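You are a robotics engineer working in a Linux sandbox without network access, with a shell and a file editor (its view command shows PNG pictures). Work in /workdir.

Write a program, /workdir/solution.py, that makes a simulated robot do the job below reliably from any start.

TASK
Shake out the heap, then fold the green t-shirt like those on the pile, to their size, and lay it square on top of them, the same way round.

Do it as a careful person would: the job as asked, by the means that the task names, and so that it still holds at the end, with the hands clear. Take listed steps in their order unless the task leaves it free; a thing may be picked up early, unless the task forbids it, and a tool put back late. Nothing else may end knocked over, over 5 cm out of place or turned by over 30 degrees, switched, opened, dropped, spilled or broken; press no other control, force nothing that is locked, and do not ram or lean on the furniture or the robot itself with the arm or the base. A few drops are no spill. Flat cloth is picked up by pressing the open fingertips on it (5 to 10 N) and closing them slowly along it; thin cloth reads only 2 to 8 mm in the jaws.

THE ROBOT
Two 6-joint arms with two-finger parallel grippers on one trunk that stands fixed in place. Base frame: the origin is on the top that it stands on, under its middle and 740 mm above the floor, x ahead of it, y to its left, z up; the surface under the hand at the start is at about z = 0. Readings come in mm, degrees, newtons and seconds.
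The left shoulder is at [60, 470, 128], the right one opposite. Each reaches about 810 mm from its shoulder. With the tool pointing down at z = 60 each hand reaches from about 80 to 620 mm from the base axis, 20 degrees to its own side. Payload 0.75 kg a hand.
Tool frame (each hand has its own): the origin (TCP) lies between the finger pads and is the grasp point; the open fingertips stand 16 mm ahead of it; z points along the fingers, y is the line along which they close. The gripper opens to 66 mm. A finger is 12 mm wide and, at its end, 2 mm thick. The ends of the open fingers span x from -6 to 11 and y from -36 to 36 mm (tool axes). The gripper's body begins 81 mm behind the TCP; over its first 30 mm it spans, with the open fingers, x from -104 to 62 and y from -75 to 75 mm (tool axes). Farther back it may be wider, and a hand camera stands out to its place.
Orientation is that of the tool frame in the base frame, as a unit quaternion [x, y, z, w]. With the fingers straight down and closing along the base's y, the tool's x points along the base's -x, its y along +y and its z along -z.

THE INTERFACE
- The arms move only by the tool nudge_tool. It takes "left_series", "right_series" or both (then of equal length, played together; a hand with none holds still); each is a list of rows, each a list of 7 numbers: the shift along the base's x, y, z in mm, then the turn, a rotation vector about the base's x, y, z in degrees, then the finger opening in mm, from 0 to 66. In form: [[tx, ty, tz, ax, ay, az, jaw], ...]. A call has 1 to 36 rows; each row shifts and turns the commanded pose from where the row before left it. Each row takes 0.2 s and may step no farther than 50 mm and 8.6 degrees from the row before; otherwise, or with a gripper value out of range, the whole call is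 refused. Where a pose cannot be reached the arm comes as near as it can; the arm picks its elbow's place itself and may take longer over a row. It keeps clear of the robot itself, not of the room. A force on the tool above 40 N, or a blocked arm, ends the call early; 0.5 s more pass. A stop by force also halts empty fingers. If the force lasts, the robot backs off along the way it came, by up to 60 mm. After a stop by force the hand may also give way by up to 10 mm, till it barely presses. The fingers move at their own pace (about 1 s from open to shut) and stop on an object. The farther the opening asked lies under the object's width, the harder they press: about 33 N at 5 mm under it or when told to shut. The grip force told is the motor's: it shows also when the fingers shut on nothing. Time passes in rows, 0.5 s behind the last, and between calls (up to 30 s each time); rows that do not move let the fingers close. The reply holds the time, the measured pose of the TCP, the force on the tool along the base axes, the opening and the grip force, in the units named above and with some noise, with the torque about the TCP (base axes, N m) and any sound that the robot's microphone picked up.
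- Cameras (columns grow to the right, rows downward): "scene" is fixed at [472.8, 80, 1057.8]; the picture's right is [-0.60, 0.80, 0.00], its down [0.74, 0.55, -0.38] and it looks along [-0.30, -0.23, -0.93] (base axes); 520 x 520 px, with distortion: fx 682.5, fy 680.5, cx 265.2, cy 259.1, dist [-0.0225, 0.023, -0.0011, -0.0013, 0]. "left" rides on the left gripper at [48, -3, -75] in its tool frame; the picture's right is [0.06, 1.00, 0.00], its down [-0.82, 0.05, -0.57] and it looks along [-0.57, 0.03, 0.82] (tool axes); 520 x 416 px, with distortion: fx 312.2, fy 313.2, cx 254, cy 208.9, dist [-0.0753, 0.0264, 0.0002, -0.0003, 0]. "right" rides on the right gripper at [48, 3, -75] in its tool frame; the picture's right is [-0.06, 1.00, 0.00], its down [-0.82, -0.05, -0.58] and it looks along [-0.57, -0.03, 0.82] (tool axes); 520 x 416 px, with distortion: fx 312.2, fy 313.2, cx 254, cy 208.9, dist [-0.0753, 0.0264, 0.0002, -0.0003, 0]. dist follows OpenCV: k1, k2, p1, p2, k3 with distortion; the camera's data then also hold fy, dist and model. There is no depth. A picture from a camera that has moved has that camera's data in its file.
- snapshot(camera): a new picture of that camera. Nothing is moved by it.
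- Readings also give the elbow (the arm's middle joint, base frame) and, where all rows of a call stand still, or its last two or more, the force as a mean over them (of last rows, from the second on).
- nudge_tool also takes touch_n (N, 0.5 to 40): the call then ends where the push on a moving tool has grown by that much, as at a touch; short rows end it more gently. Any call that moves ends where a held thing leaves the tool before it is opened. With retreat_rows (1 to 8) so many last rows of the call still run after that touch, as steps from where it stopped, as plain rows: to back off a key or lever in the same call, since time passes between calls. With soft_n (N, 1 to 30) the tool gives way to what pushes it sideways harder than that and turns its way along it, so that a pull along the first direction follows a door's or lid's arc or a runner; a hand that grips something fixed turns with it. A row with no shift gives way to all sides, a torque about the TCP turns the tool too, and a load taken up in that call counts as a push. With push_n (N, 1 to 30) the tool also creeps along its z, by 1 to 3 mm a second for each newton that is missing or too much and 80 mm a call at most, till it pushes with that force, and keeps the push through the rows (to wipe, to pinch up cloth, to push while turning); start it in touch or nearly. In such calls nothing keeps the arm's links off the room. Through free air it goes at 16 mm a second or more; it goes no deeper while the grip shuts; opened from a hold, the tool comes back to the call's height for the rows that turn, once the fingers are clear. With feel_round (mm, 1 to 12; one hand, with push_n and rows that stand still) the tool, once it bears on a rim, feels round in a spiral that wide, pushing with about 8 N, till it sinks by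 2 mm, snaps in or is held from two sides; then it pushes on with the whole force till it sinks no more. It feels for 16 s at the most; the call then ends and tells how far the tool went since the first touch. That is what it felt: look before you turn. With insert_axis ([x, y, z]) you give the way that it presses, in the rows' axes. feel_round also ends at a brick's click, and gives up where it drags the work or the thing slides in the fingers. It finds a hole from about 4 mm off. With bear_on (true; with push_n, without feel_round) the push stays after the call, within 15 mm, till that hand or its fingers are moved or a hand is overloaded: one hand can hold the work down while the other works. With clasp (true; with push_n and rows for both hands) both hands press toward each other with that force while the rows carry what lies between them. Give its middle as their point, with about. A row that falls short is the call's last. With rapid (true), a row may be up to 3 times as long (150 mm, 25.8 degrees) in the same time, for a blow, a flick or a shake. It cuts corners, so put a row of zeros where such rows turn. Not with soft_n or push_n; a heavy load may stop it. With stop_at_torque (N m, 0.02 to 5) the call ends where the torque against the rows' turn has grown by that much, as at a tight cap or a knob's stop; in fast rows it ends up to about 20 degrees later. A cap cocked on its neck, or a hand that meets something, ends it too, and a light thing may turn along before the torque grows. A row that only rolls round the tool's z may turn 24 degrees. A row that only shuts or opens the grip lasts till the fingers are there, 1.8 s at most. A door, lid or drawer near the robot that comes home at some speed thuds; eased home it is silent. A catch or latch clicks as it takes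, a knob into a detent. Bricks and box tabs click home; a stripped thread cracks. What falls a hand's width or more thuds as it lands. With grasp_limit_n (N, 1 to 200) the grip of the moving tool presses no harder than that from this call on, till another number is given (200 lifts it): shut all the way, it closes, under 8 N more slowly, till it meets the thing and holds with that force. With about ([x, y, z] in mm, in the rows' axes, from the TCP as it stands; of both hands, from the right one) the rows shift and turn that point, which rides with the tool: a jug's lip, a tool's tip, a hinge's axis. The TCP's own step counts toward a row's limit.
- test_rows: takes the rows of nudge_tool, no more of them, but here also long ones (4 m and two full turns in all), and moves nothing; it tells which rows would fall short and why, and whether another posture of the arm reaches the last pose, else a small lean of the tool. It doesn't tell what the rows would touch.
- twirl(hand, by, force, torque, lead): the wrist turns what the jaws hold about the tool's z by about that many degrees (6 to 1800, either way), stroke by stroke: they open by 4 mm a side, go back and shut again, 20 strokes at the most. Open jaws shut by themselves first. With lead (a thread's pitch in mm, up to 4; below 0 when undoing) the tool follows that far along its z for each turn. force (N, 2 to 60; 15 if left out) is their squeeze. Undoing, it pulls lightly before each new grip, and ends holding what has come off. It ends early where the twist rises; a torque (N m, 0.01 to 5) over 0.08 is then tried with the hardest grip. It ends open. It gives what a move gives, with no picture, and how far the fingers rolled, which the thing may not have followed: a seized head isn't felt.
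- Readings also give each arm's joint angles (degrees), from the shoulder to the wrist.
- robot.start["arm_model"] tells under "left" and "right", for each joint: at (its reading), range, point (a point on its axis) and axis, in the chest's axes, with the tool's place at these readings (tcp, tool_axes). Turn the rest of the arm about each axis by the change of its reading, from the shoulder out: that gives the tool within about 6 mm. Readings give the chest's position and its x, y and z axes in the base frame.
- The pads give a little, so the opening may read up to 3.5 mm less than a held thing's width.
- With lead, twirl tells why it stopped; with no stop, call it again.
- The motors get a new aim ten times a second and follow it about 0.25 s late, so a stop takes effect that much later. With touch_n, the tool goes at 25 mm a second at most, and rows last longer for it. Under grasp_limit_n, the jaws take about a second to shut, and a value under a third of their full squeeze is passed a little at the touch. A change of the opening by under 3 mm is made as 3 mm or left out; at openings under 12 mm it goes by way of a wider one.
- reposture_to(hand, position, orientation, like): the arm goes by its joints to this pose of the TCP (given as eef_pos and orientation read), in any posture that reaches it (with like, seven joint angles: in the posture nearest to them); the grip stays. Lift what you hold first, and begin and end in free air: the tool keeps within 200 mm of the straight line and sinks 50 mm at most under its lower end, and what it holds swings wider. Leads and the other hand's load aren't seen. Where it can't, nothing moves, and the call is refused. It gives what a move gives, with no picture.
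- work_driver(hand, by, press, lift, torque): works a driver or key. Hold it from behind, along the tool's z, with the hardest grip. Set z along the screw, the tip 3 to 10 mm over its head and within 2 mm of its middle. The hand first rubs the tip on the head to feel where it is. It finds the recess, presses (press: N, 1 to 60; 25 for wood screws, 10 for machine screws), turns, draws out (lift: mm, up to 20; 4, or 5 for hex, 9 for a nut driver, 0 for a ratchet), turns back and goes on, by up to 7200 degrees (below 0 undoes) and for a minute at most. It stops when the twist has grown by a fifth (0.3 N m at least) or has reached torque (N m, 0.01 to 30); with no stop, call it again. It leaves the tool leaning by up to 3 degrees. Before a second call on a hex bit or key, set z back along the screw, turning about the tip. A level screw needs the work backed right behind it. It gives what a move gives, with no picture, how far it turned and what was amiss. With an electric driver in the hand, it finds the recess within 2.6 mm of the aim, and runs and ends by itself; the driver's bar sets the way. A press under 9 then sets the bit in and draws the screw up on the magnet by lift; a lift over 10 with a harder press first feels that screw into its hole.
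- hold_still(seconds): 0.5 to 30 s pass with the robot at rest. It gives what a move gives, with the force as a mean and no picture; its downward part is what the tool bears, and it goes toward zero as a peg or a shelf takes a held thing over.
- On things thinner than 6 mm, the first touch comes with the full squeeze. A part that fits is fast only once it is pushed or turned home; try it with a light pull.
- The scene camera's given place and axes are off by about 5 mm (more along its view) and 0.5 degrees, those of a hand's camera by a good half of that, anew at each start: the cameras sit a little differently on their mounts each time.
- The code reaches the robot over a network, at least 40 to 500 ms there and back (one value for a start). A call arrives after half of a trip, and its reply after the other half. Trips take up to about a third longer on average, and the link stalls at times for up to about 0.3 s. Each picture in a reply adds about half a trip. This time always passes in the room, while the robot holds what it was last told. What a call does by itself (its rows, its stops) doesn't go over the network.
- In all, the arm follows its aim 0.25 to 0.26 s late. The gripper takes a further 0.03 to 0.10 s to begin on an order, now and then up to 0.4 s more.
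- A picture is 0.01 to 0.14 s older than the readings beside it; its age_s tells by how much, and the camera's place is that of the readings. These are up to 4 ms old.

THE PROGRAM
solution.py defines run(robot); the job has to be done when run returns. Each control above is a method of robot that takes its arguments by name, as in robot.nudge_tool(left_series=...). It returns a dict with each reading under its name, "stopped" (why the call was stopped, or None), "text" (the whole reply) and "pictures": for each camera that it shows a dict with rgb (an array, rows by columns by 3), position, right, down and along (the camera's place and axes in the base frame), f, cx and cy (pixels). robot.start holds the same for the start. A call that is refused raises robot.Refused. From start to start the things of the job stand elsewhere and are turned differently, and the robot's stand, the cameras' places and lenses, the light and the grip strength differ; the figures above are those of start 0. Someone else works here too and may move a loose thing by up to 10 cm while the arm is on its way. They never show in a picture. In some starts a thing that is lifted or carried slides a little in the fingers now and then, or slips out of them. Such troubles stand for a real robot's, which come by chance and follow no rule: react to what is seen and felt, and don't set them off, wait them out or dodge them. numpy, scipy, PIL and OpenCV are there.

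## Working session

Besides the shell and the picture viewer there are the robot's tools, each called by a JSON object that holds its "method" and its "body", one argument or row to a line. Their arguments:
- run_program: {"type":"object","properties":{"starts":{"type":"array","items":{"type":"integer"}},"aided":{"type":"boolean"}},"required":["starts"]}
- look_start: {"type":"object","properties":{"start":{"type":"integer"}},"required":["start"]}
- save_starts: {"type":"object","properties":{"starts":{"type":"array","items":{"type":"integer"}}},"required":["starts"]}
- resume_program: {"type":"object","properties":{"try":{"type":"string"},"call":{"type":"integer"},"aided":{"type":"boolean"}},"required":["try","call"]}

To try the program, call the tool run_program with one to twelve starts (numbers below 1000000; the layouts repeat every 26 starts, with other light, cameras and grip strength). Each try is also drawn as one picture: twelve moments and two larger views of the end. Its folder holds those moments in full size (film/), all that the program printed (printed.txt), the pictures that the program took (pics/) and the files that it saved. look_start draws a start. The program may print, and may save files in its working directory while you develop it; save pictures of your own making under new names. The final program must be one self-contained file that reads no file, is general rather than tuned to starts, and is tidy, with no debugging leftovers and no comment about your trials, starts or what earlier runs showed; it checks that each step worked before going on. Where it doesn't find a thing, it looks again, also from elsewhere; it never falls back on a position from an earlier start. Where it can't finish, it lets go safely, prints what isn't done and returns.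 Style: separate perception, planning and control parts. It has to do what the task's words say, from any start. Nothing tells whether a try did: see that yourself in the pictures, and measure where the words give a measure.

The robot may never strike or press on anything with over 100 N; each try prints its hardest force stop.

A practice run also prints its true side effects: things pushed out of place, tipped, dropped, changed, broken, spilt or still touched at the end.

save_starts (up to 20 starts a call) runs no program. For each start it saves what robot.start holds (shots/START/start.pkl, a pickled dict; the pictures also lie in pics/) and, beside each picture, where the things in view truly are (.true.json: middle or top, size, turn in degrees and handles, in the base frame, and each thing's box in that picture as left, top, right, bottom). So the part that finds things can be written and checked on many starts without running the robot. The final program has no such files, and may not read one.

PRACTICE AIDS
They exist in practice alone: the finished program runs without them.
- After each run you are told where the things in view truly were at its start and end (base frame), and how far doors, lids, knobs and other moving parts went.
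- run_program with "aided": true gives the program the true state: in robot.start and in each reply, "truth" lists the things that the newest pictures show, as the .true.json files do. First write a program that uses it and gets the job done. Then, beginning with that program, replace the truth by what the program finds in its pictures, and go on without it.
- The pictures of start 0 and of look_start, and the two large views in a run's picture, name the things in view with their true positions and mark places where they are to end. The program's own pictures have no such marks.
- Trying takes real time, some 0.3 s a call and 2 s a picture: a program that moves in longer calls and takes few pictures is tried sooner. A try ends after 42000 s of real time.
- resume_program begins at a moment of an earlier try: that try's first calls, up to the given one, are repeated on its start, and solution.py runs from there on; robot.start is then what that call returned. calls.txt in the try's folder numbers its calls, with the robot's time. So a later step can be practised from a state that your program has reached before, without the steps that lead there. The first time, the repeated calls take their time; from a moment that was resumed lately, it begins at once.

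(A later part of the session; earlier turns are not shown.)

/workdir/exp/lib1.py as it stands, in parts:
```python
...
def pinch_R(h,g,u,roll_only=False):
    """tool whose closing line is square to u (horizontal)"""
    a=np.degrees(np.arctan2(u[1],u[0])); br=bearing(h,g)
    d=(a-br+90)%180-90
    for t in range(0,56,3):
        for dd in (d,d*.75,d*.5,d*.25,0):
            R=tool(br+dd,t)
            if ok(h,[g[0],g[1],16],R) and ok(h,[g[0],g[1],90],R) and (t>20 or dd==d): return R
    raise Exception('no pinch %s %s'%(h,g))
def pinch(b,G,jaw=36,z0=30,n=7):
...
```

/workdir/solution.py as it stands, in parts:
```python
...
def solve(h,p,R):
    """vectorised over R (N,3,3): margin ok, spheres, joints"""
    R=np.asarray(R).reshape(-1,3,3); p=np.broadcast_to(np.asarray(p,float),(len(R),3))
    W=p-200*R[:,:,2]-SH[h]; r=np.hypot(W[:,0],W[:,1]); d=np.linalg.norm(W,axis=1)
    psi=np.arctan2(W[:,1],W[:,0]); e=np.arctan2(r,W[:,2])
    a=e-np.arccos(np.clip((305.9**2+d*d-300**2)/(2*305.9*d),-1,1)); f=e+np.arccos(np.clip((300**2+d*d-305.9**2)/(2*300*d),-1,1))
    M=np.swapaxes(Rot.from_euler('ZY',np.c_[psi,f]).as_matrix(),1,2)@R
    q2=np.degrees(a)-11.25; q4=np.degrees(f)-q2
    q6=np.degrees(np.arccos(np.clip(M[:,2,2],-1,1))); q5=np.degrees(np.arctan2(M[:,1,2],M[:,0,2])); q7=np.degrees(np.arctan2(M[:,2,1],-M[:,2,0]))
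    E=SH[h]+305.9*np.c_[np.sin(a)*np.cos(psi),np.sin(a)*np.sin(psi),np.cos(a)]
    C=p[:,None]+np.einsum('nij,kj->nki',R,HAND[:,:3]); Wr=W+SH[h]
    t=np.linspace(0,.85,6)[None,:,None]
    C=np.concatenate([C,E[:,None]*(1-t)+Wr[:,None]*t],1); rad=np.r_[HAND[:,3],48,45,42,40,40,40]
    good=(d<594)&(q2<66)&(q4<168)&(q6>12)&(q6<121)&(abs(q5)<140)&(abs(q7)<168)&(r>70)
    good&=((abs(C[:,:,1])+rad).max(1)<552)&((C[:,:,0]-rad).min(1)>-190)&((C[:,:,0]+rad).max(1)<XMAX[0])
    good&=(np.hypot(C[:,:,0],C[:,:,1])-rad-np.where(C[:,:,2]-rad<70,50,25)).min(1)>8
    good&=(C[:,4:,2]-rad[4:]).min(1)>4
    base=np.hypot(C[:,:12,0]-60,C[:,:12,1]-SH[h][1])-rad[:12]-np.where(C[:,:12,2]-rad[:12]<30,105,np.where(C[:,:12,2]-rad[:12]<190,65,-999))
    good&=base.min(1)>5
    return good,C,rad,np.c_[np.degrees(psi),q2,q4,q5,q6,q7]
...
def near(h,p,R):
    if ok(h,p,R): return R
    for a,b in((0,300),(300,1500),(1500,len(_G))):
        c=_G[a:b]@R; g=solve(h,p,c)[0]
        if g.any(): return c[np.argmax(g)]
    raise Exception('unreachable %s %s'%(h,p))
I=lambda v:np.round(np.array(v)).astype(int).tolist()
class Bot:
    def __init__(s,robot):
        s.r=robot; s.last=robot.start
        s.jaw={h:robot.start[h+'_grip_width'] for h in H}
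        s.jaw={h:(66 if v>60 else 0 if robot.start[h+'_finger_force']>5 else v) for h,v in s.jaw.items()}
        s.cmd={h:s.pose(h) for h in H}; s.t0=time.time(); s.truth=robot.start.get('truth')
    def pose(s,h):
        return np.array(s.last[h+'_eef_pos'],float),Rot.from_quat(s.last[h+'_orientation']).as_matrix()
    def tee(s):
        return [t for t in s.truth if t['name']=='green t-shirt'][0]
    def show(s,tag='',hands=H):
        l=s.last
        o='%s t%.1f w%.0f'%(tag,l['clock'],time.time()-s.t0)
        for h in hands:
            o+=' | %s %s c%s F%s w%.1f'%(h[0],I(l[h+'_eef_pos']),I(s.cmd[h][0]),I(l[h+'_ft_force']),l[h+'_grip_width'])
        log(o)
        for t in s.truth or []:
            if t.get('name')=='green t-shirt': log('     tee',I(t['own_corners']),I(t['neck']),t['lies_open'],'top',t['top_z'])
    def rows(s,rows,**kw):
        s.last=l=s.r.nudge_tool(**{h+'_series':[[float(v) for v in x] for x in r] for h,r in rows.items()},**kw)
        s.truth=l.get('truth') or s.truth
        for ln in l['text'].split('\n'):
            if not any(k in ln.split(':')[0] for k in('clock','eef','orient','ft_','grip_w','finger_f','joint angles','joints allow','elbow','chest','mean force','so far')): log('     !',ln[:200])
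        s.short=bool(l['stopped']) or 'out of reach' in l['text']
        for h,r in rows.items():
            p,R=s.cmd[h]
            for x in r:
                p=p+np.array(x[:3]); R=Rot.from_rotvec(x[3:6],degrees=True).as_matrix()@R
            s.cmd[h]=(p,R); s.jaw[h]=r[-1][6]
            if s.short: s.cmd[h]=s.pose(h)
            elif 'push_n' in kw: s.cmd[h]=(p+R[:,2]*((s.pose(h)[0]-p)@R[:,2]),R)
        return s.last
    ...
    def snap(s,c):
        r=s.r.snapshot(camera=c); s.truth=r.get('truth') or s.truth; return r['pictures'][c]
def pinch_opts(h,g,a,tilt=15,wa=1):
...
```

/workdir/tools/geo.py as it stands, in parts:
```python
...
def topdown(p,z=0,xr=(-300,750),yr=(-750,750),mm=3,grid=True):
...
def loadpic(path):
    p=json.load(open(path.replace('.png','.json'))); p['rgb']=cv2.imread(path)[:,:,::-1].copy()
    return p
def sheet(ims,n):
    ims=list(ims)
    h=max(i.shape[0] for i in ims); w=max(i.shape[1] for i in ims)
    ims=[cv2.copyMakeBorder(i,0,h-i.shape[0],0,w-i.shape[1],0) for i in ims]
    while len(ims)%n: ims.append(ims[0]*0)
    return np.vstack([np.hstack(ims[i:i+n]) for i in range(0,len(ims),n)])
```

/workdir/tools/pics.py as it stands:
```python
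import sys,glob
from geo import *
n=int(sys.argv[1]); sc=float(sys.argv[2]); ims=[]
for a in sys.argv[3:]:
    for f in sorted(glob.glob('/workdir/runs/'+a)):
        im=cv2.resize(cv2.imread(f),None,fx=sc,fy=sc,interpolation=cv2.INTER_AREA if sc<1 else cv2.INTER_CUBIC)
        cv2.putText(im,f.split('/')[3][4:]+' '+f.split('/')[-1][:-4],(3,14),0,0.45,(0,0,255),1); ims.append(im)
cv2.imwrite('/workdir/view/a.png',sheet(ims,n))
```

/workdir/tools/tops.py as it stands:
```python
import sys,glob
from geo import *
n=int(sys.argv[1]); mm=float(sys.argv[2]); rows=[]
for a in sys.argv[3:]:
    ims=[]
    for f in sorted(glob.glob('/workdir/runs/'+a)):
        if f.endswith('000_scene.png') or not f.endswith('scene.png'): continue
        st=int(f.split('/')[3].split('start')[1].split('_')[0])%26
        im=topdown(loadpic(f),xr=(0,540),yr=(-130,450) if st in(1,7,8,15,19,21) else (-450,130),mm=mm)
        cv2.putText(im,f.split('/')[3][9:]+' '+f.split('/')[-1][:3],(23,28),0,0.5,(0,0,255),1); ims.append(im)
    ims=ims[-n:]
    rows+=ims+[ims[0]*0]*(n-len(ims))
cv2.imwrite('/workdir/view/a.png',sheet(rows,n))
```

View /workdir/view/a.png

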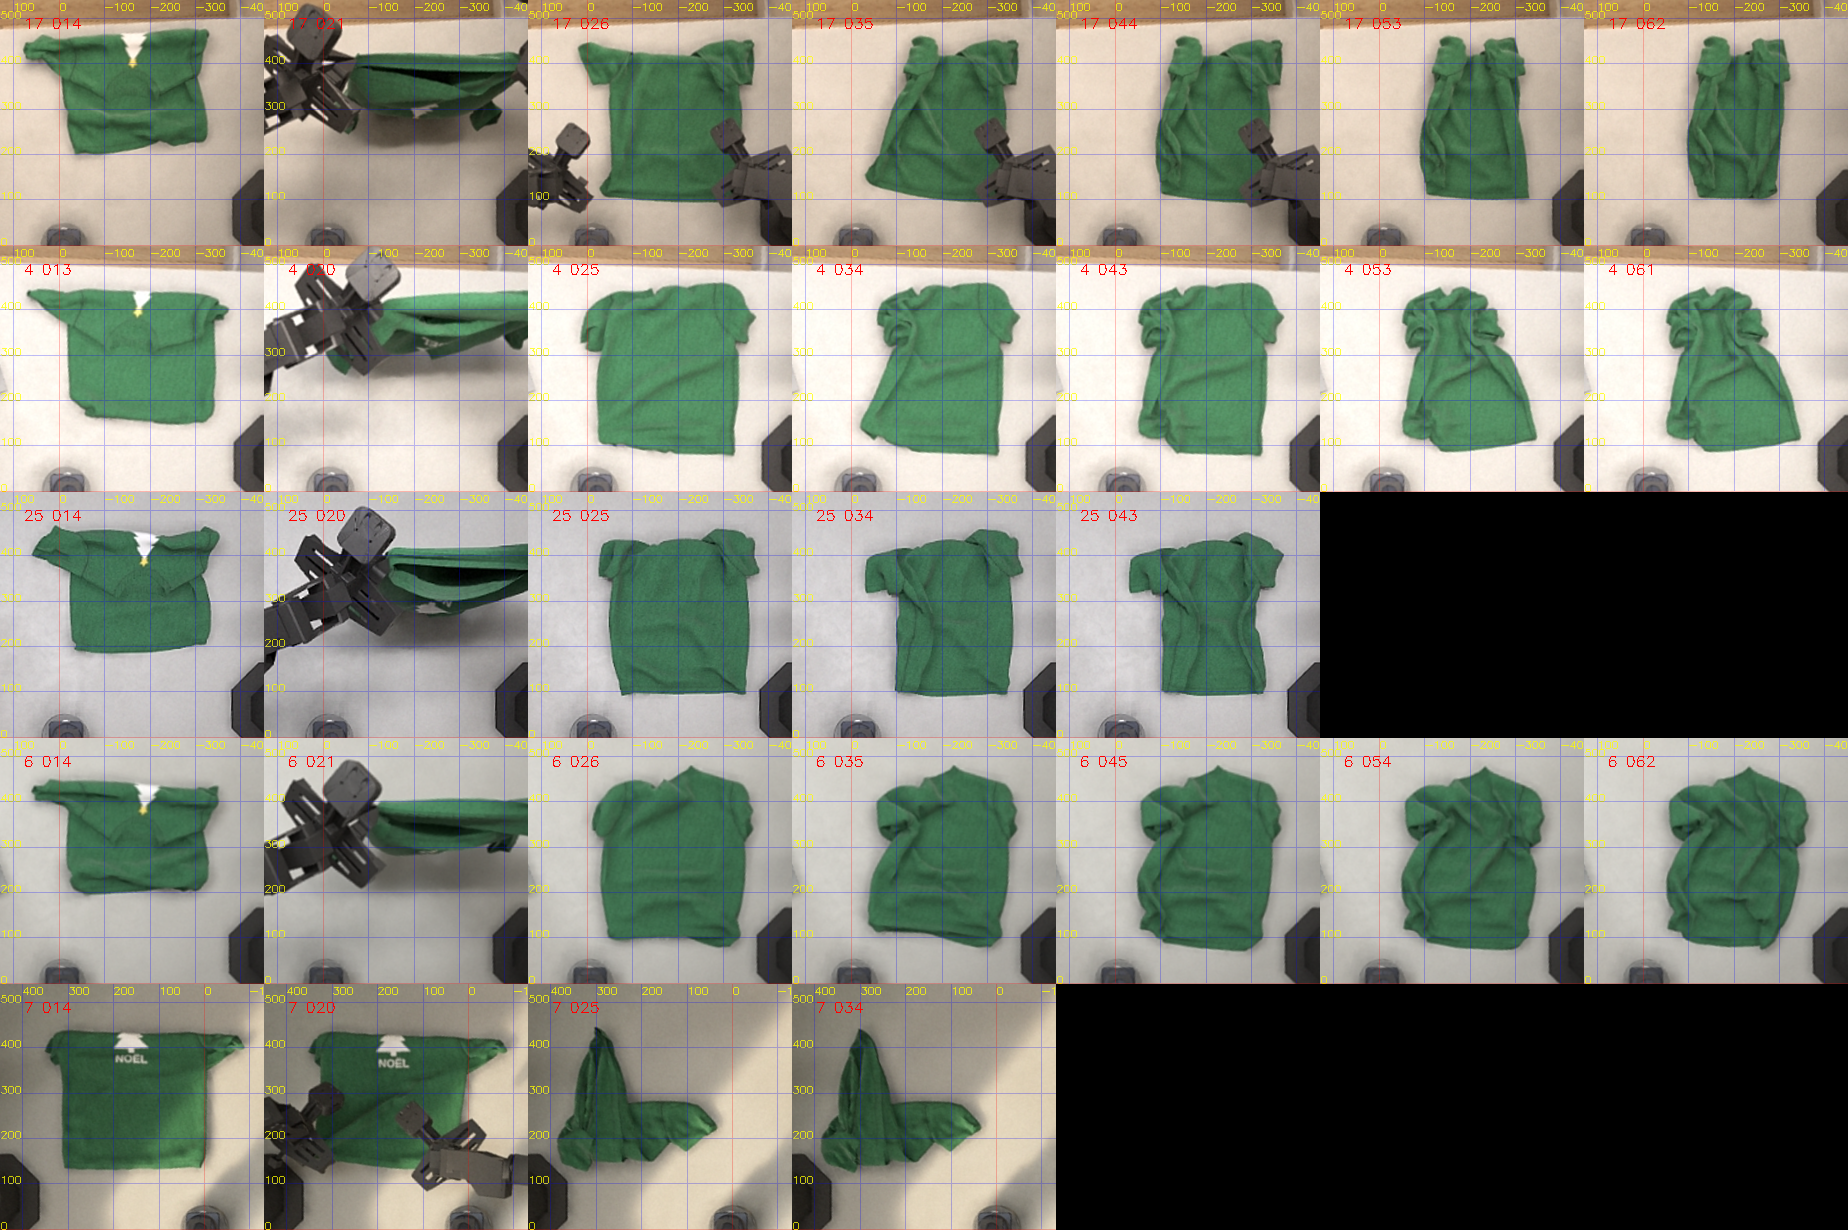

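```bash
cd /workdir
cat > exp/lib3.py <<'E'
import numpy as np, cv2, time, json, pickle
from scipy.spatial.transform import Rotation as Rot, Slerp
H=('left','right')
SH={'left':np.array([60.,470,128]),'right':np.array([60.,-470,128])}
_log=None
def log(*a):
    global _log
    if _log is None: _log=open('log.txt','w')
    print(*a,file=_log,flush=True)
def Rz(d): return Rot.from_euler('z',d,degrees=True).as_matrix()
def Ry(d): return Rot.from_euler('y',d,degrees=True).as_matrix()
def Rx(d): return Rot.from_euler('x',d,degrees=True).as_matrix()
def RV(v): return Rot.from_rotvec(v,degrees=True).as_matrix()
def tool(yaw,tilt=0,roll=0): return Rz(yaw)@Ry(180-tilt)@Rz(roll)
def bearing(h,p): return np.degrees(np.arctan2(p[1]-SH[h][1],p[0]-SH[h][0]))
def U(v): v=np.array(v,float)[:2]; return v/np.linalg.norm(v)
def ang(v): return np.degrees(np.arctan2(v[1],v[0]))
def P(xy,z): return np.array([xy[0],xy[1],z],float)
I=lambda v:np.round(np.array(v)).astype(int).tolist()
# poses are (fingertip point, R)
HAND=np.array([[0,22,-21,12],[0,-22,-21,12],[0,28,-61,20],[0,-28,-61,20],[0,55,-113,24],[0,-55,-113,24],[0,0,-130,46],[0,0,-176,42],[0,0,-216,46],[-60,0,-131,26],[-92,0,-136,32],[44,0,-104,20]],float)
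RAD=np.r_[HAND[:,3],48,45,42,40,40,40]
XMAX=[900]
def solve(h,p,R):
    R=np.asarray(R).reshape(-1,3,3); p=np.broadcast_to(np.asarray(p,float),(len(R),3))
    W=p-216*R[:,:,2]-SH[h]; r=np.hypot(W[:,0],W[:,1]); d=np.linalg.norm(W,axis=1)
    psi=np.arctan2(W[:,1],W[:,0]); e=np.arctan2(r,W[:,2])
    a=e-np.arccos(np.clip((305.9**2+d*d-300**2)/(2*305.9*d),-1,1)); f=e+np.arccos(np.clip((300**2+d*d-305.9**2)/(2*300*d),-1,1))
    M=np.swapaxes(Rot.from_euler('ZY',np.c_[psi,f]).as_matrix(),1,2)@R
    q2=np.degrees(a)-11.25; q4=np.degrees(f)-q2
    q6=np.degrees(np.arccos(np.clip(M[:,2,2],-1,1))); q5=np.degrees(np.arctan2(M[:,1,2],M[:,0,2])); q7=np.degrees(np.arctan2(M[:,2,1],-M[:,2,0]))
    E=SH[h]+305.9*np.c_[np.sin(a)*np.cos(psi),np.sin(a)*np.sin(psi),np.cos(a)]
    C=p[:,None]+np.einsum('nij,kj->nki',R,HAND[:,:3]); Wr=W+SH[h]
    t=np.linspace(0,.85,6)[None,:,None]
    C=np.concatenate([C,E[:,None]*(1-t)+Wr[:,None]*t],1); rad=RAD; low=C[:,:,2]-rad
    base=np.hypot(C[:,:12,0]-60,C[:,:12,1]-SH[h][1])-rad[:12]-np.where(low[:,:12]<30,105,np.where(low[:,:12]<190,65,-999))
    m=np.min([598-d,3*(68-q2),3*(172-q4),3*(q6-8),3*(124-q6),150-abs(q5),2*(172-abs(q7)),r-70,
        560-(abs(C[:,:,1])+rad).max(1),(C[:,:,0]-rad).min(1)+190,XMAX[0]-(C[:,:,0]+rad).max(1),
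        (np.hypot(C[:,:,0],C[:,:,1])-rad-np.where(low<70,50,25)).min(1)-4,low[:,4:].min(1),base.min(1)],axis=0)
    return m,C,np.c_[np.degrees(psi),q2,q4,q5,q6,q7]
def fk(h,q):
    A=Rz(q[0]); W=SH[h]+A@(305.9*Ry(q[1]+11.25)[:,2]+300*Ry(q[1]+q[2])[:,2]); R=A@Ry(q[1]+q[2])@Rz(q[3])@Ry(q[4])@Rz(q[5])
    return W+216*R[:,2],R
def margin(h,p,R): return solve(h,p,R)[0][0]
def gaps(A,B): return (np.linalg.norm(A[...,:,None,:]-B[...,None,:,:],axis=-1)-RAD[:,None]-RAD[None]).min((-1,-2))
def gap(L,Rr): return gaps(solve('left',*L)[1][0],solve('right',*Rr)[1][0])
_g=np.array([(x,y,z) for x in range(-96,97,8) for y in range(-96,97,8) for z in range(-90,91,15)],float)
_g=_g[np.argsort(np.linalg.norm(_g,axis=1),kind='stable')]; _G=RV(_g)
def near(h,p,R,other=None,need=5):
    for a,b in((0,1),(1,300),(300,1500),(1500,len(_G))):
        c=_G[a:b]@R; m,C,q=solve(h,p,c); g=m>need
        if other is not None and g.any(): g[g]=gaps(C[g],other)>15
        if g.any(): return c[np.argmax(g)]
    raise Exception('unreachable %s %s'%(h,I(p)))
def mix(A,B,t): return A[0]+(B[0]-A[0])*t,RV(t*Rot.from_matrix(B[1]@A[1].T).as_rotvec(degrees=True))@A[1]
def repair(st,hs):
    st=dict(st)
    for h in hs: st[h]=(st[h][0],near(h,*st[h]))
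    if gap(st['left'],st['right'])<12:
        for h in hs[::-1]:
            o=H[1-H.index(h)]
            try: st[h]=(st[h][0],near(h,*st[h],other=solve(o,*st[o])[1][0])); break
            except Exception: pass
    return st
def refine(A,B,hs,depth=0):
    ts=np.linspace(0,1,9)[1:-1]; S=[{h:mix(A[h],B[h],t) for h in H} for t in ts]
    sol={h:solve(h,[s[h][0] for s in S],[s[h][1] for s in S]) for h in H}
    m=np.min([sol[h][0] for h in hs]+[gaps(sol['left'][1],sol['right'][1])-8],axis=0)
    if m.min()>-2: return [B]
    if depth>2: log('     path margin',m.min().round()); return [B]
    M=repair(S[int(np.clip(np.argmin(m),2,4))],hs)
    return refine(A,M,hs,depth+1)+refine(M,B,hs,depth+1)
class Bot:
    def __init__(s,robot):
        s.r=robot; s.last=robot.start
        s.jaw={h:robot.start[h+'_grip_width'] for h in H}
        s.jaw={h:(66 if v>60 else 0 if robot.start[h+'_finger_force']>5 else v) for h,v in s.jaw.items()}
        s.cmd={h:s.pose(h) for h in H}; s.t0=time.time(); s.truth=robot.start.get('truth'); s.n=0
    def pose(s,h):
        R=Rot.from_quat(s.last[h+'_orientation']).as_matrix(); return np.array(s.last[h+'_eef_pos'],float)+16*R[:,2],R
    def tee(s): return [t for t in s.truth if t['name']=='green t-shirt'][0]
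    def show(s,tag='',hands=H):
        l=s.last
        o='%s #%d t%.1f w%.0f'%(tag,s.n,l['clock'],time.time()-s.t0)
        for h in hands: o+=' | %s %s c%s F%s w%.1f'%(h[0],I(s.pose(h)[0]),I(s.cmd[h][0]),I(l[h+'_ft_force']),l[h+'_grip_width'])
        log(o)
        for t in s.truth or []:
            if t.get('name')=='green t-shirt': log('     tee',I(t['own_corners']),I(t['neck']),t['lies_open'],'top',t['top_z'])
    def send(s,states,jaws,**kw):
        hs=list(jaws[0])
        for i in range(0,len(states),36):
            rows={h:[] for h in hs}; cur=dict(s.cmd)
            for st,j in zip(states[i:i+36],jaws[i:i+36]):
                for h in hs:
                    (p0,R0),(p,R)=cur[h],st[h]; cur[h]=st[h]
                    rows[h].append([float(v) for v in np.r_[p-16*R[:,2]-p0+16*R0[:,2],Rot.from_matrix(R@R0.T).as_rotvec(degrees=True),j[h]]])
            s.last=l=s.r.nudge_tool(**{h+'_series':r for h,r in rows.items()},**kw); s.n+=1
            s.truth=l.get('truth') or s.truth
            for ln in l['text'].split('\n'):
                if not any(k in ln.split(':')[0] for k in('clock','eef','orient','ft_','grip_w','finger_f','joint angles','joints allow','elbow','chest','mean force','so far')): log('     !',ln[:200])
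            s.short=bool(l['stopped']) or 'out of reach' in l['text']
            for h in hs:
                p,R=s.cmd[h]=cur[h]; s.jaw[h]=rows[h][-1][6]
                if s.short: s.cmd[h]=s.pose(h)
                elif 'push_n' in kw: s.cmd[h]=(p+R[:,2]*((s.pose(h)[0]-p)@R[:,2]),R)
            if s.short: return False
        return True
    def still(s,jaw,n=1,**kw): return s.send([s.cmd]*n,[jaw]*n,**kw)
    def path(s,pts,step=45,turn=8,**kw):
        cur=dict(s.cmd); hs=[h for h in H if any(h in t for t in pts)]; jaw={h:s.jaw[h] for h in hs}; S=[];J=[]
        for tg in pts:
            B=dict(cur); j1=dict(jaw); n0=len(S)
            for h in hs:
                if h in tg:
                    t=tg[h]; B[h]=(np.array(t[0],float),t[1] if len(t)>1 and t[1] is not None else cur[h][1])
                    if len(t)>2: j1[h]=t[2]
            for B in refine(cur,repair(B,hs),hs):
                n=max([tg.get('n',1)]+[int(np.ceil(max(np.linalg.norm(B[h][0]-cur[h][0])/tg.get('step',step),Rot.from_matrix(B[h][1]@cur[h][1].T).magnitude()*57.3/turn))) for h in hs])
                S+=[{h:mix(cur[h],B[h],(i+1)/n) for h in H} for i in range(n)]; cur=B
            n=len(S)-n0; J+=[{h:jaw[h]+(j1[h]-jaw[h])*(i+1)/n for h in hs} for i in range(n)]; jaw=j1
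        return s.send(S,J,**kw)
    def travel(s,goal,floor=70):
        """empty hands, by joints, through a via posture if needed"""
        hs=list(goal); routes={}; T=np.linspace(0,1,25); rng=np.random.default_rng(0)
        for h in H:
            q0=solve(h,*s.cmd[h])[2][0]
            if h not in hs: routes[h]=[(0,np.tile(q0,(25,1)),np.tile(solve(h,*s.cmd[h])[1],(25,1,1)))]; continue
            q1=solve(h,goal[h][0],goal[h][1])[2][0]; out=[]
            lo=min(floor,s.cmd[h][0][2]-3,goal[h][0][2]-3); need=min(-2,margin(h,*s.cmd[h])-2)
            for k in range(150):
                dq=rng.normal(size=6)*[12,10,14,12,18,12]*(0 if k==0 else .4+k/100)
                Q=q0+(q1-q0)*T[:,None]+np.sin(np.pi*T)[:,None]*dq
                F=[fk(h,q) for q in Q]; m,C,_=solve(h,[f[0] for f in F],[f[1] for f in F])
                if m.min()>need and min(f[0][2] for f in F)>lo: out.append((np.linalg.norm(dq),Q,C))
                if len(out)>(0 if k==0 and len(hs)==1 and 0 else 5): break
            if not out: raise Exception('no route '+h)
            routes[h]=sorted(out,key=lambda o:o[0])
        best=max(((min(gaps(a[2],b[2]).min(),20)-.01*(a[0]+b[0]),a[1],b[1]) for a in routes['left'] for b in routes['right']),key=lambda o:o[0])
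        if best[0]<8: log('     travel gap',round(best[0]))
        Q=dict(zip(H,best[1:]))
        def at(t): return {h:fk(h,[np.interp(t,T,c) for c in Q[h].T]) if h in hs else s.cmd[h] for h in H}
        for n in range(1,100):
            S=[at(t) for t in np.linspace(0,1,n+1)]
            if all(np.linalg.norm(a[h][0]-b[h][0])<46 and Rot.from_matrix(a[h][1]@b[h][1].T).magnitude()<.143 for a,b in zip(S,S[1:]) for h in hs): break
        return s.send(S[1:],[{h:goal[h][2] for h in hs}]*n)
    def snap(s,c):
        r=s.r.snapshot(camera=c); s.n+=1; s.truth=r.get('truth') or s.truth; return r['pictures'][c]
def pinch_opts(h,g,a,tilt=10,wa=1,also=(),lean=None):
    """a = wished heading of the ridge (square to the closing line)"""
    Y,T,L=[v.ravel() for v in np.meshgrid(np.arange(-180,180,6.),np.arange(-45,51,5.),[0] if lean is None else lean)]
    R=Rot.from_euler('ZXY',np.c_[Y,L,180-T],degrees=True).as_matrix()
    m,C,q=solve(h,P(g,2),R)
    for p in [P(g,90)]+list(also): m=np.minimum(m,solve(h,p,R)[0])
    cost=wa*abs((Y-a+90)%180-90)+.4*abs(T-tilt)+.15*abs(q[:,5])+.1*abs(q[:,3])+abs(L)
    i=np.where(m>5)[0]; i=i[np.argsort(cost[i])]
    if not len(i): raise Exception('no pinch %s %s'%(h,I(g)))
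    return R[i],cost[i],C[i],np.c_[Y,T,L][i]
def pinch_pair(G,also={},**k):
    O={h:pinch_opts(h,*G[h],also=also.get(h,()),**k) for h in G}
    if len(G)==1: log('  single',[O[h][3][0] for h in G]); return {h:(G[h][0],O[h][0][0]) for h in G}
    A,B=O['left'],O['right']; c=A[1][:300,None]+B[1][None,:300]; order=np.argsort(c,axis=None)
    for k in range(0,len(order),2000):
        i,j=np.unravel_index(order[k:k+2000],c.shape); g=gaps(A[2][i],B[2][j])>22
        if g.any():
            i,j=i[np.argmax(g)],j[np.argmax(g)]
            log('  pair',A[3][i],B[3][j]); return {'left':(G['left'][0],A[0][i]),'right':(G['right'][0],B[0][j])}
    raise Exception('no pair')
def pinch(b,G,jaw=36,z0=8,n=7,look=False,quick=False):
    b.travel({h:(P(g,90),R,jaw) for h,(g,R) in G.items()})
    b.path([{h:(P(g,z0),R,jaw) for h,(g,R) in G.items()}]); b.show('pre',list(G))
    b.still({h:jaw for h in G},2,push_n=n); b.show('press',list(G))
    if look:
        for h in G: b.snap(h)
    if quick: b.still({h:0 for h in G})
    else: b.still({h:0 for h in G},push_n=n)
    b.show('shut',list(G))
PARK={'left':(np.array([340,440,230.]),tool(-6),66),'right':(np.array([340,-440,230.]),tool(6),66)}
def release(b,hs=H,jaw=30):
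    b.still({h:jaw for h in hs}); b.path([{h:(b.cmd[h][0]+[0,0,70],) for h in hs}]); b.travel({h:PARK[h] for h in hs}); b.snap('scene'); b.show('done',hs)
def lookat(b,h,c,z=330):
    R=near(h,P(c,z)+[0,0,0],tool(bearing(h,c),-30)); b.travel({h:(P(c,z),R,66)}); return b.snap(h)
E
cat > exp/e5.py <<'E'
def laypath(x0,x1,L,z1=14,slip=0):
    return [(x0,L+25),(x0+(x1-x0)*.15,L-25),(x0+(x1-x0)*.55,L*.42),(x0+(x1-x0)*.85,L*.14+10),(x1,z1)]
def spread(b,quick):
    t=b.tee(); c=np.array(t['centre']); S=sorted([np.array(p) for p in t['own_corners'][2:]],key=lambda p:-p[1])
    G={}
    for h,p in zip(H,S):
        u=U(c-p); G[h]=(p[:2]+u*10,ang(u))
    G=pinch_pair(G)
    pinch(b,G,jaw=30,quick=quick)
    A=c[1]<0; yc=-135 if A else 135
    def both(x,z,w,t): return {'left':([x,yc+w/2,z],tool(-70,t)),'right':([x,yc-w/2,z],tool(70,t))}
    b.path([{h:(b.cmd[h][0]+[0,0,120],) for h in H},both(270,370,340,35),both(270,370,400,35)]); b.show('up')
    b.path([both(270,300,390,35),both(270,300,390,35),both(270,380,400,35),both(270,380,400,35)],step=140,turn=25,rapid=True); b.show('shaken')
    x0,x1=(130,440) if A else (470,150)
    b.path([both(x,z,400,25) for x,z in laypath(x0,x1,290)]); b.show('laid')
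    release(b)
    h='right' if A else 'left'
    lookat(b,h,[300,yc],300); b.travel({h:PARK[h]})
def run(robot):
    b=Bot(robot); x=int(b.tee()['centre'][0])
    spread(b,x in(220,230,171))
E
cat exp/lib3.py exp/e5.py > solution.py
cat > tools/fake.py <<'E'
"""kinematic stand-in to catch errors before a real try"""
import sys,json,pickle,numpy as np,os,runpy,time
from scipy.spatial.transform import Rotation as Rot
class Fake:
    class Refused(Exception): pass
    def __init__(s,st,tee=None):
        s.start=pickle.load(open(f'/workdir/shots/{st}/start.pkl','rb')); T={}
        for c in ['scene','left','right']:
            for t in json.load(open(f'/workdir/shots/{st}/pics/000_{c}.true.json'))['things']: T[(t['name'],tuple(t['centre']))]=t
        s.start['truth']=list(T.values()); s.l=dict(s.start); s.l['text']='clock: 0'
        if tee: [t for t in s.start['truth'] if t['name']=='green t-shirt'][0].update(tee)
    def nudge_tool(s,**k):
        s.l=dict(s.l)
        for h in('left','right'):
            rows=k.get(h+'_series'); 
            if not rows: continue
            assert len(rows)<=36; f=3 if k.get('rapid') else 1
            for r in rows:
                assert np.linalg.norm(r[:3])<=50*f and np.linalg.norm(r[3:6])<=8.6*f and 0<=r[6]<=66,r
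                s.l[h+'_eef_pos']=list(np.array(s.l[h+'_eef_pos'])+r[:3]); s.l[h+'_orientation']=list((Rot.from_rotvec(r[3:6],degrees=True)*Rot.from_quat(s.l[h+'_orientation'])).as_quat()); s.l[h+'_grip_width']=max(r[6],3)
            n=len(rows)
        s.l['clock']+=.2*n+.5
        return s.l
    def snapshot(s,camera): return {'pictures':s.start['pictures']}
if __name__=='__main__':
    os.makedirs('/tmp/fk',exist_ok=True); os.chdir('/tmp/fk')
    for st in sys.argv[1:]:
        t=time.time(); r=Fake(int(st),json.loads(os.environ.get('TEE','null')))
        try: runpy.run_path('/workdir/solution.py')['run'](r)
        except Exception as e:
            import traceback; print(st,'EXC',traceback.format_exc()[-500:])
        print(st,'t %.0f cpu %.1f'%(r.l['clock'],time.time()-t),[l.strip() for l in open('log.txt') if 'margin' in l or 'gap' in l or 'pair' in l or 'single' in l])
E
python3 tools/fake.py 17 4 25 7 21 6 9 1
```

```text
17 t 25 cpu 0.5 ['pair [-48.  10.   0.] [-36.   5.   0.]']
4 t 22 cpu 0.4 ['pair [-90.  25.   0.] [102.  10.   0.]']
25 t 25 cpu 0.4 ['pair [-48.  10.   0.] [-42.   5.   0.]']
7 t 24 cpu 0.4 ['pair [-24.   5.   0.] [126.  40.   0.]']
21 t 24 cpu 0.4 ['pair [-48.  -5.   0.] [120.  35.   0.]']
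6 t 25 cpu 0.4 ['pair [-72.  10.   0.] [-60.   5.   0.]']
9 t 26 cpu 0.4 ['pair [-180.   15.    0.] [-54.   5.   0.]']
1 t 23 cpu 0.4 ['pair [-66.  15.   0.] [108.  20.   0.]']
```

{"method": "run_program", "body": {
  "starts": [17,4,25,6,7,21],
  "aided": true
}}

```text
start 17: the program ran to its end; ended at 34 s after 14 calls; force stops 0; side effects: none; picture: runs/009_start17/film.png
truly, at the start (base frame, mm): green t-shirt middle [220.0, -133.0, 32.0], its own corners (two of the hem, then the upper outer ends) [[295.0, -107.0, 1.0], [228.0, -134.0, 1.0], [146.0, -51.0, 1.0], [294.0, -192.0, 1.0]], the middle of its top edge [134.0, -134.0, 5.0], 20% lying open; folded green t-shirt middle [302.0, 280.0, 39.0], turned 87.0 degrees; folded green t-shirt middle [292.0, 281.0, 18.0], turned 85.0 degrees; pile board middle [296.0, 275.0, 4.0], turned 86.0 degrees
truly, at the end (base frame, mm): green t-shirt middle [379.0, -157.0, 10.0], its own corners (two of the hem, then the upper outer ends) [[247.0, -324.0, 12.0], [204.0, -40.0, 3.0], [400.0, 76.0, 6.0], [460.0, -298.0, 4.0]], the middle of its top edge [335.0, -159.0, 6.0], 53% lying open; folded green t-shirt middle [302.0, 280.0, 39.0], turned 87.0 degrees; folded green t-shirt middle [292.0, 281.0, 18.0], turned 85.0 degrees; pile board middle [296.0, 275.0, 4.0], turned 86.0 degrees

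start 4: the program ran to its end; ended at 32 s after 14 calls; force stops 0; side effects: none; picture: runs/009_start4/film.png
truly, at the start (base frame, mm): green t-shirt middle [176.0, -69.0, 32.0], its own corners (two of the hem, then the upper outer ends) [[249.0, -99.0, 1.0], [181.0, -75.0, 1.0], [175.0, 42.0, 1.0], [192.0, -162.0, 1.0]], the middle of its top edge [111.0, -11.0, 5.0], 20% lying open; folded green t-shirt middle [312.0, 275.0, 39.0], turned 109.0 degrees; folded green t-shirt middle [303.0, 267.0, 18.0], turned 106.0 degrees; pile board middle [308.0, 269.0, 4.0], turned 107.0 degrees
truly, at the end (base frame, mm): green t-shirt middle [341.0, -158.0, 7.0], its own corners (two of the hem, then the upper outer ends) [[155.0, -313.0, 11.0], [155.0, -3.0, 2.0], [448.0, 65.0, 5.0], [391.0, -357.0, 20.0]], the middle of its top edge [317.0, -142.0, 6.0], 65% lying open; folded green t-shirt middle [312.0, 275.0, 39.0], turned 109.0 degrees; folded green t-shirt middle [303.0, 267.0, 18.0], turned 106.0 degrees; pile board middle [308.0, 269.0, 4.0], turned 107.0 degrees

start 25: the program ran to its end; ended at 30 s after 14 calls; force stops 0; side effects: none; picture: runs/009_start25/film.png
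truly, at the start (base frame, mm): green t-shirt middle [190.0, -146.0, 32.0], its own corners (two of the hem, then the upper outer ends) [[266.0, -122.0, 1.0], [198.0, -147.0, 1.0], [119.0, -62.0, 1.0], [262.0, -207.0, 1.0]], the middle of its top edge [103.0, -144.0, 5.0], 21% lying open; folded green t-shirt middle [372.0, 315.0, 39.0], turned 95.0 degrees; folded green t-shirt middle [360.0, 308.0, 18.0], turned 92.0 degrees; pile board middle [367.0, 310.0, 4.0], turned 94.0 degrees
truly, at the end (base frame, mm): green t-shirt middle [373.0, -186.0, 12.0], its own corners (two of the hem, then the upper outer ends) [[227.0, -316.0, 2.0], [215.0, -34.0, 2.0], [432.0, 32.0, 6.0], [445.0, -306.0, 9.0]], the middle of its top edge [339.0, -179.0, 20.0], 48% lying open; folded green t-shirt middle [372.0, 315.0, 39.0], turned 95.0 degrees; folded green t-shirt middle [360.0, 308.0, 18.0], turned 92.0 degrees; pile board middle [367.0, 310.0, 4.0], turned 94.0 degrees

start 6: the program ran to its end; ended at 34 s after 14 calls; force stops 0; side effects: none; picture: runs/009_start6/film.png
truly, at the start (base frame, mm): green t-shirt middle [230.0, -170.0, 32.0], its own corners (two of the hem, then the upper outer ends) [[309.0, -176.0, 1.0], [237.0, -175.0, 1.0], [195.0, -66.0, 1.0], [274.0, -254.0, 1.0]], the middle of its top edge [150.0, -136.0, 5.0], 21% lying open; folded green t-shirt middle [288.0, 268.0, 39.0], turned 112.0 degrees; folded green t-shirt middle [280.0, 257.0, 18.0], turned 109.0 degrees; pile board middle [285.0, 261.0, 4.0], turned 110.0 degrees
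truly, at the end (base frame, mm): green t-shirt middle [360.0, -174.0, 8.0], its own corners (two of the hem, then the upper outer ends) [[177.0, -318.0, 2.0], [204.0, -13.0, 2.0], [438.0, 40.0, 6.0], [355.0, -305.0, 11.0]], the middle of its top edge [323.0, -165.0, 6.0], 61% lying open; folded green t-shirt middle [288.0, 268.0, 39.0], turned 112.0 degrees; folded green t-shirt middle [280.0, 257.0, 18.0], turned 109.0 degrees; pile board middle [285.0, 261.0, 4.0], turned 110.0 degrees

start 7: the program ran to its end; ended at 33 s after 14 calls; force stops 0; side effects: none; picture: runs/009_start7/film.png
truly, at the start (base frame, mm): green t-shirt middle [193.0, 193.0, 32.0], its own corners (two of the hem, then the upper outer ends) [[126.0, 152.0, 1.0], [186.0, 193.0, 1.0], [284.0, 130.0, 1.0], [109.0, 235.0, 1.0]], the middle of its top edge [278.0, 213.0, 5.0], 20% lying open; folded green t-shirt middle [202.0, -261.0, 39.0], turned -96.0 degrees; folded green t-shirt middle [212.0, -261.0, 18.0], turned -98.0 degrees; pile board middle [208.0, -257.0, 4.0], turned -97.0 degrees; advent wreath leaflet middle [470.0, -788.0, 93.0], turned -83.0 degrees
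truly, at the end (base frame, mm): green t-shirt middle [253.0, 158.0, 8.0], its own corners (two of the hem, then the upper outer ends) [[438.0, 318.0, 9.0], [432.0, 21.0, 2.0], [154.0, -66.0, 11.0], [232.0, 332.0, 16.0]], the middle of its top edge [279.0, 132.0, 21.0], 66% lying open; folded green t-shirt middle [202.0, -261.0, 39.0], turned -96.0 degrees; folded green t-shirt middle [212.0, -261.0, 18.0], turned -98.0 degrees; pile board middle [208.0, -257.0, 4.0], turned -97.0 degrees; advent wreath leaflet middle [470.0, -788.0, 93.0], turned -83.0 degrees

start 21: the program ran to its end; ended at 36 s after 14 calls; force stops 0; side effects: none; picture: runs/009_start21/film.png
truly, at the start (base frame, mm): green t-shirt middle [171.0, 190.0, 32.0], its own corners (two of the hem, then the upper outer ends) [[93.0, 178.0, 1.0], [164.0, 193.0, 1.0], [230.0, 97.0, 1.0], [109.0, 262.0, 1.0]], the middle of its top edge [257.0, 176.0, 5.0], 20% lying open; advent wreath leaflet middle [301.0, -812.0, 93.0], turned -87.0 degrees; folded green t-shirt middle [53.0, -236.0, 39.0], turned -81.0 degrees
truly, at the end (base frame, mm): green t-shirt middle [256.0, 157.0, 8.0], its own corners (two of the hem, then the upper outer ends) [[435.0, 323.0, 9.0], [438.0, 21.0, 2.0], [155.0, -64.0, 10.0], [185.0, 344.0, 22.0]], the middle of its top edge [280.0, 130.0, 19.0], 66% lying open; folded green t-shirt middle [53.0, -236.0, 39.0], turned -81.0 degrees; folded green t-shirt middle [64.0, -228.0, 18.0], turned -84.0 degrees; pile board middle [57.0, -231.0, 4.0], turned -83.0 degrees; advent wreath leaflet middle [301.0, -812.0, 93.0], turned -87.0 degrees
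```

```bash
cd /workdir; grep -h -e '!' -e shut -e '^up' -e done runs/009_*/log.txt | sed 's/ c\[[^]]*\]//g' | cut -c1-130; cat > tools/hand.py <<'E'
import sys,glob
from geo import *
n=int(sys.argv[1]); mm=float(sys.argv[2]); ims=[]
for a in sys.argv[3:]:
    for f in sorted(glob.glob('/workdir/runs/'+a)):
        if '/000_' in f: continue
        st=int(f.split('/')[3].split('start')[1].split('_')[0])%26
        im=topdown(loadpic(f),xr=(40,540),yr=(-130,420) if st in(1,7,8,15,19,21) else (-420,130),mm=mm)
        cv2.putText(im,f.split('/')[3][9:]+' '+f.split('/')[-1][:-4],(23,28),0,0.5,(0,0,255),1); ims.append(im)
cv2.imwrite('/workdir/view/a.png',sheet(ims,n))
E
python3 tools/hand.py 4 1.25 '009_*/pics/*.png'
```

```text
shut #4 t12.5 w119 | l [152, -62, 8] F[-1, 1, 5] w4.0 | r [288, -187, 6] F[-1, -1, 6] w4.3
up #5 t17.3 w212 | l [268, 51, 358] F[2, -9, 4] w3.6 | r [272, -332, 364] F[1, 6, -1] w4.3
done #11 t28.4 w332 | l [342, 436, 226] F[4, -2, 2] w65.9 | r [338, -439, 219] F[-1, 1, -4] w65.9
shut #4 t13.0 w55 | l [116, 254, 6] F[-1, 1, 2] w2.3 | r [227, 108, 17] F[0, 0, 8] w3.2
up #5 t16.7 w84 | l [271, 334, 363] F[0, -2, 0] w2.2 | r [269, -54, 357] F[3, 7, 6] w2.7
     ! left hand out of reach, approached as far as the arm can: row 17 (row 17: the arm would meet the robot's body; short by 17.
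done #11 t29.4 w188 | l [338, 437, 223] F[-3, 0, -2] w66.1 | r [336, -438, 219] F[0, 1, -3] w65.9
shut #4 t8.6 w44 | l [125, -70, 2] F[-2, 8, 9] w4.3 | r [255, -199, 5] F[0, 1, 10] w4.6
up #5 t13.2 w104 | l [268, 55, 354] F[3, -11, 5] w4.3 | r [271, -332, 363] F[1, 5, -2] w4.1
done #11 t24.7 w282 | l [344, 438, 224] F[5, 0, 2] w66.0 | r [338, -439, 219] F[-1, 0, -3] w65.8
shut #4 t11.7 w85 | l [174, 30, 5] F[-2, 5, 9] w3.4 | r [191, -151, 5] F[1, 0, 9] w3.6
up #5 t14.9 w117 | l [270, 56, 360] F[3, -6, 4] w3.1 | r [271, -334, 360] F[0, 1, -4] w3.1
done #11 t26.0 w248 | l [341, 435, 225] F[4, -1, 2] w66.0 | r [337, -440, 217] F[0, 1, -3] w66.0
shut #4 t11.9 w83 | l [198, -76, 2] F[-1, 4, 3] w4.3 | r [267, -247, 6] F[0, -2, 5] w3.1
up #5 t16.8 w148 | l [268, 54, 360] F[4, -9, 4] w4.3 | r [270, -332, 365] F[0, 3, -3] w1.8
done #11 t28.5 w301 | l [341, 437, 229] F[5, 0, 2] w66.0 | r [335, -439, 219] F[0, 0, -2] w65.7
shut #4 t12.3 w85 | l [119, 229, 4] F[0, -2, 8] w2.8 | r [275, 146, 2] F[-3, -10, 9] w3.2
up #5 t16.1 w124 | l [273, 336, 365] F[3, -1, 3] w2.1 | r [264, -51, 354] F[2, 6, 4] w3.1
     ! left hand out of reach, approached as far as the arm can: row 17 (row 17: the arm would meet the robot's body; short by 20.
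done #11 t27.8 w229 | l [338, 437, 224] F[-5, 0, -4] w66.0 | r [340, -435, 218] F[0, 0, -1] w66.0
```

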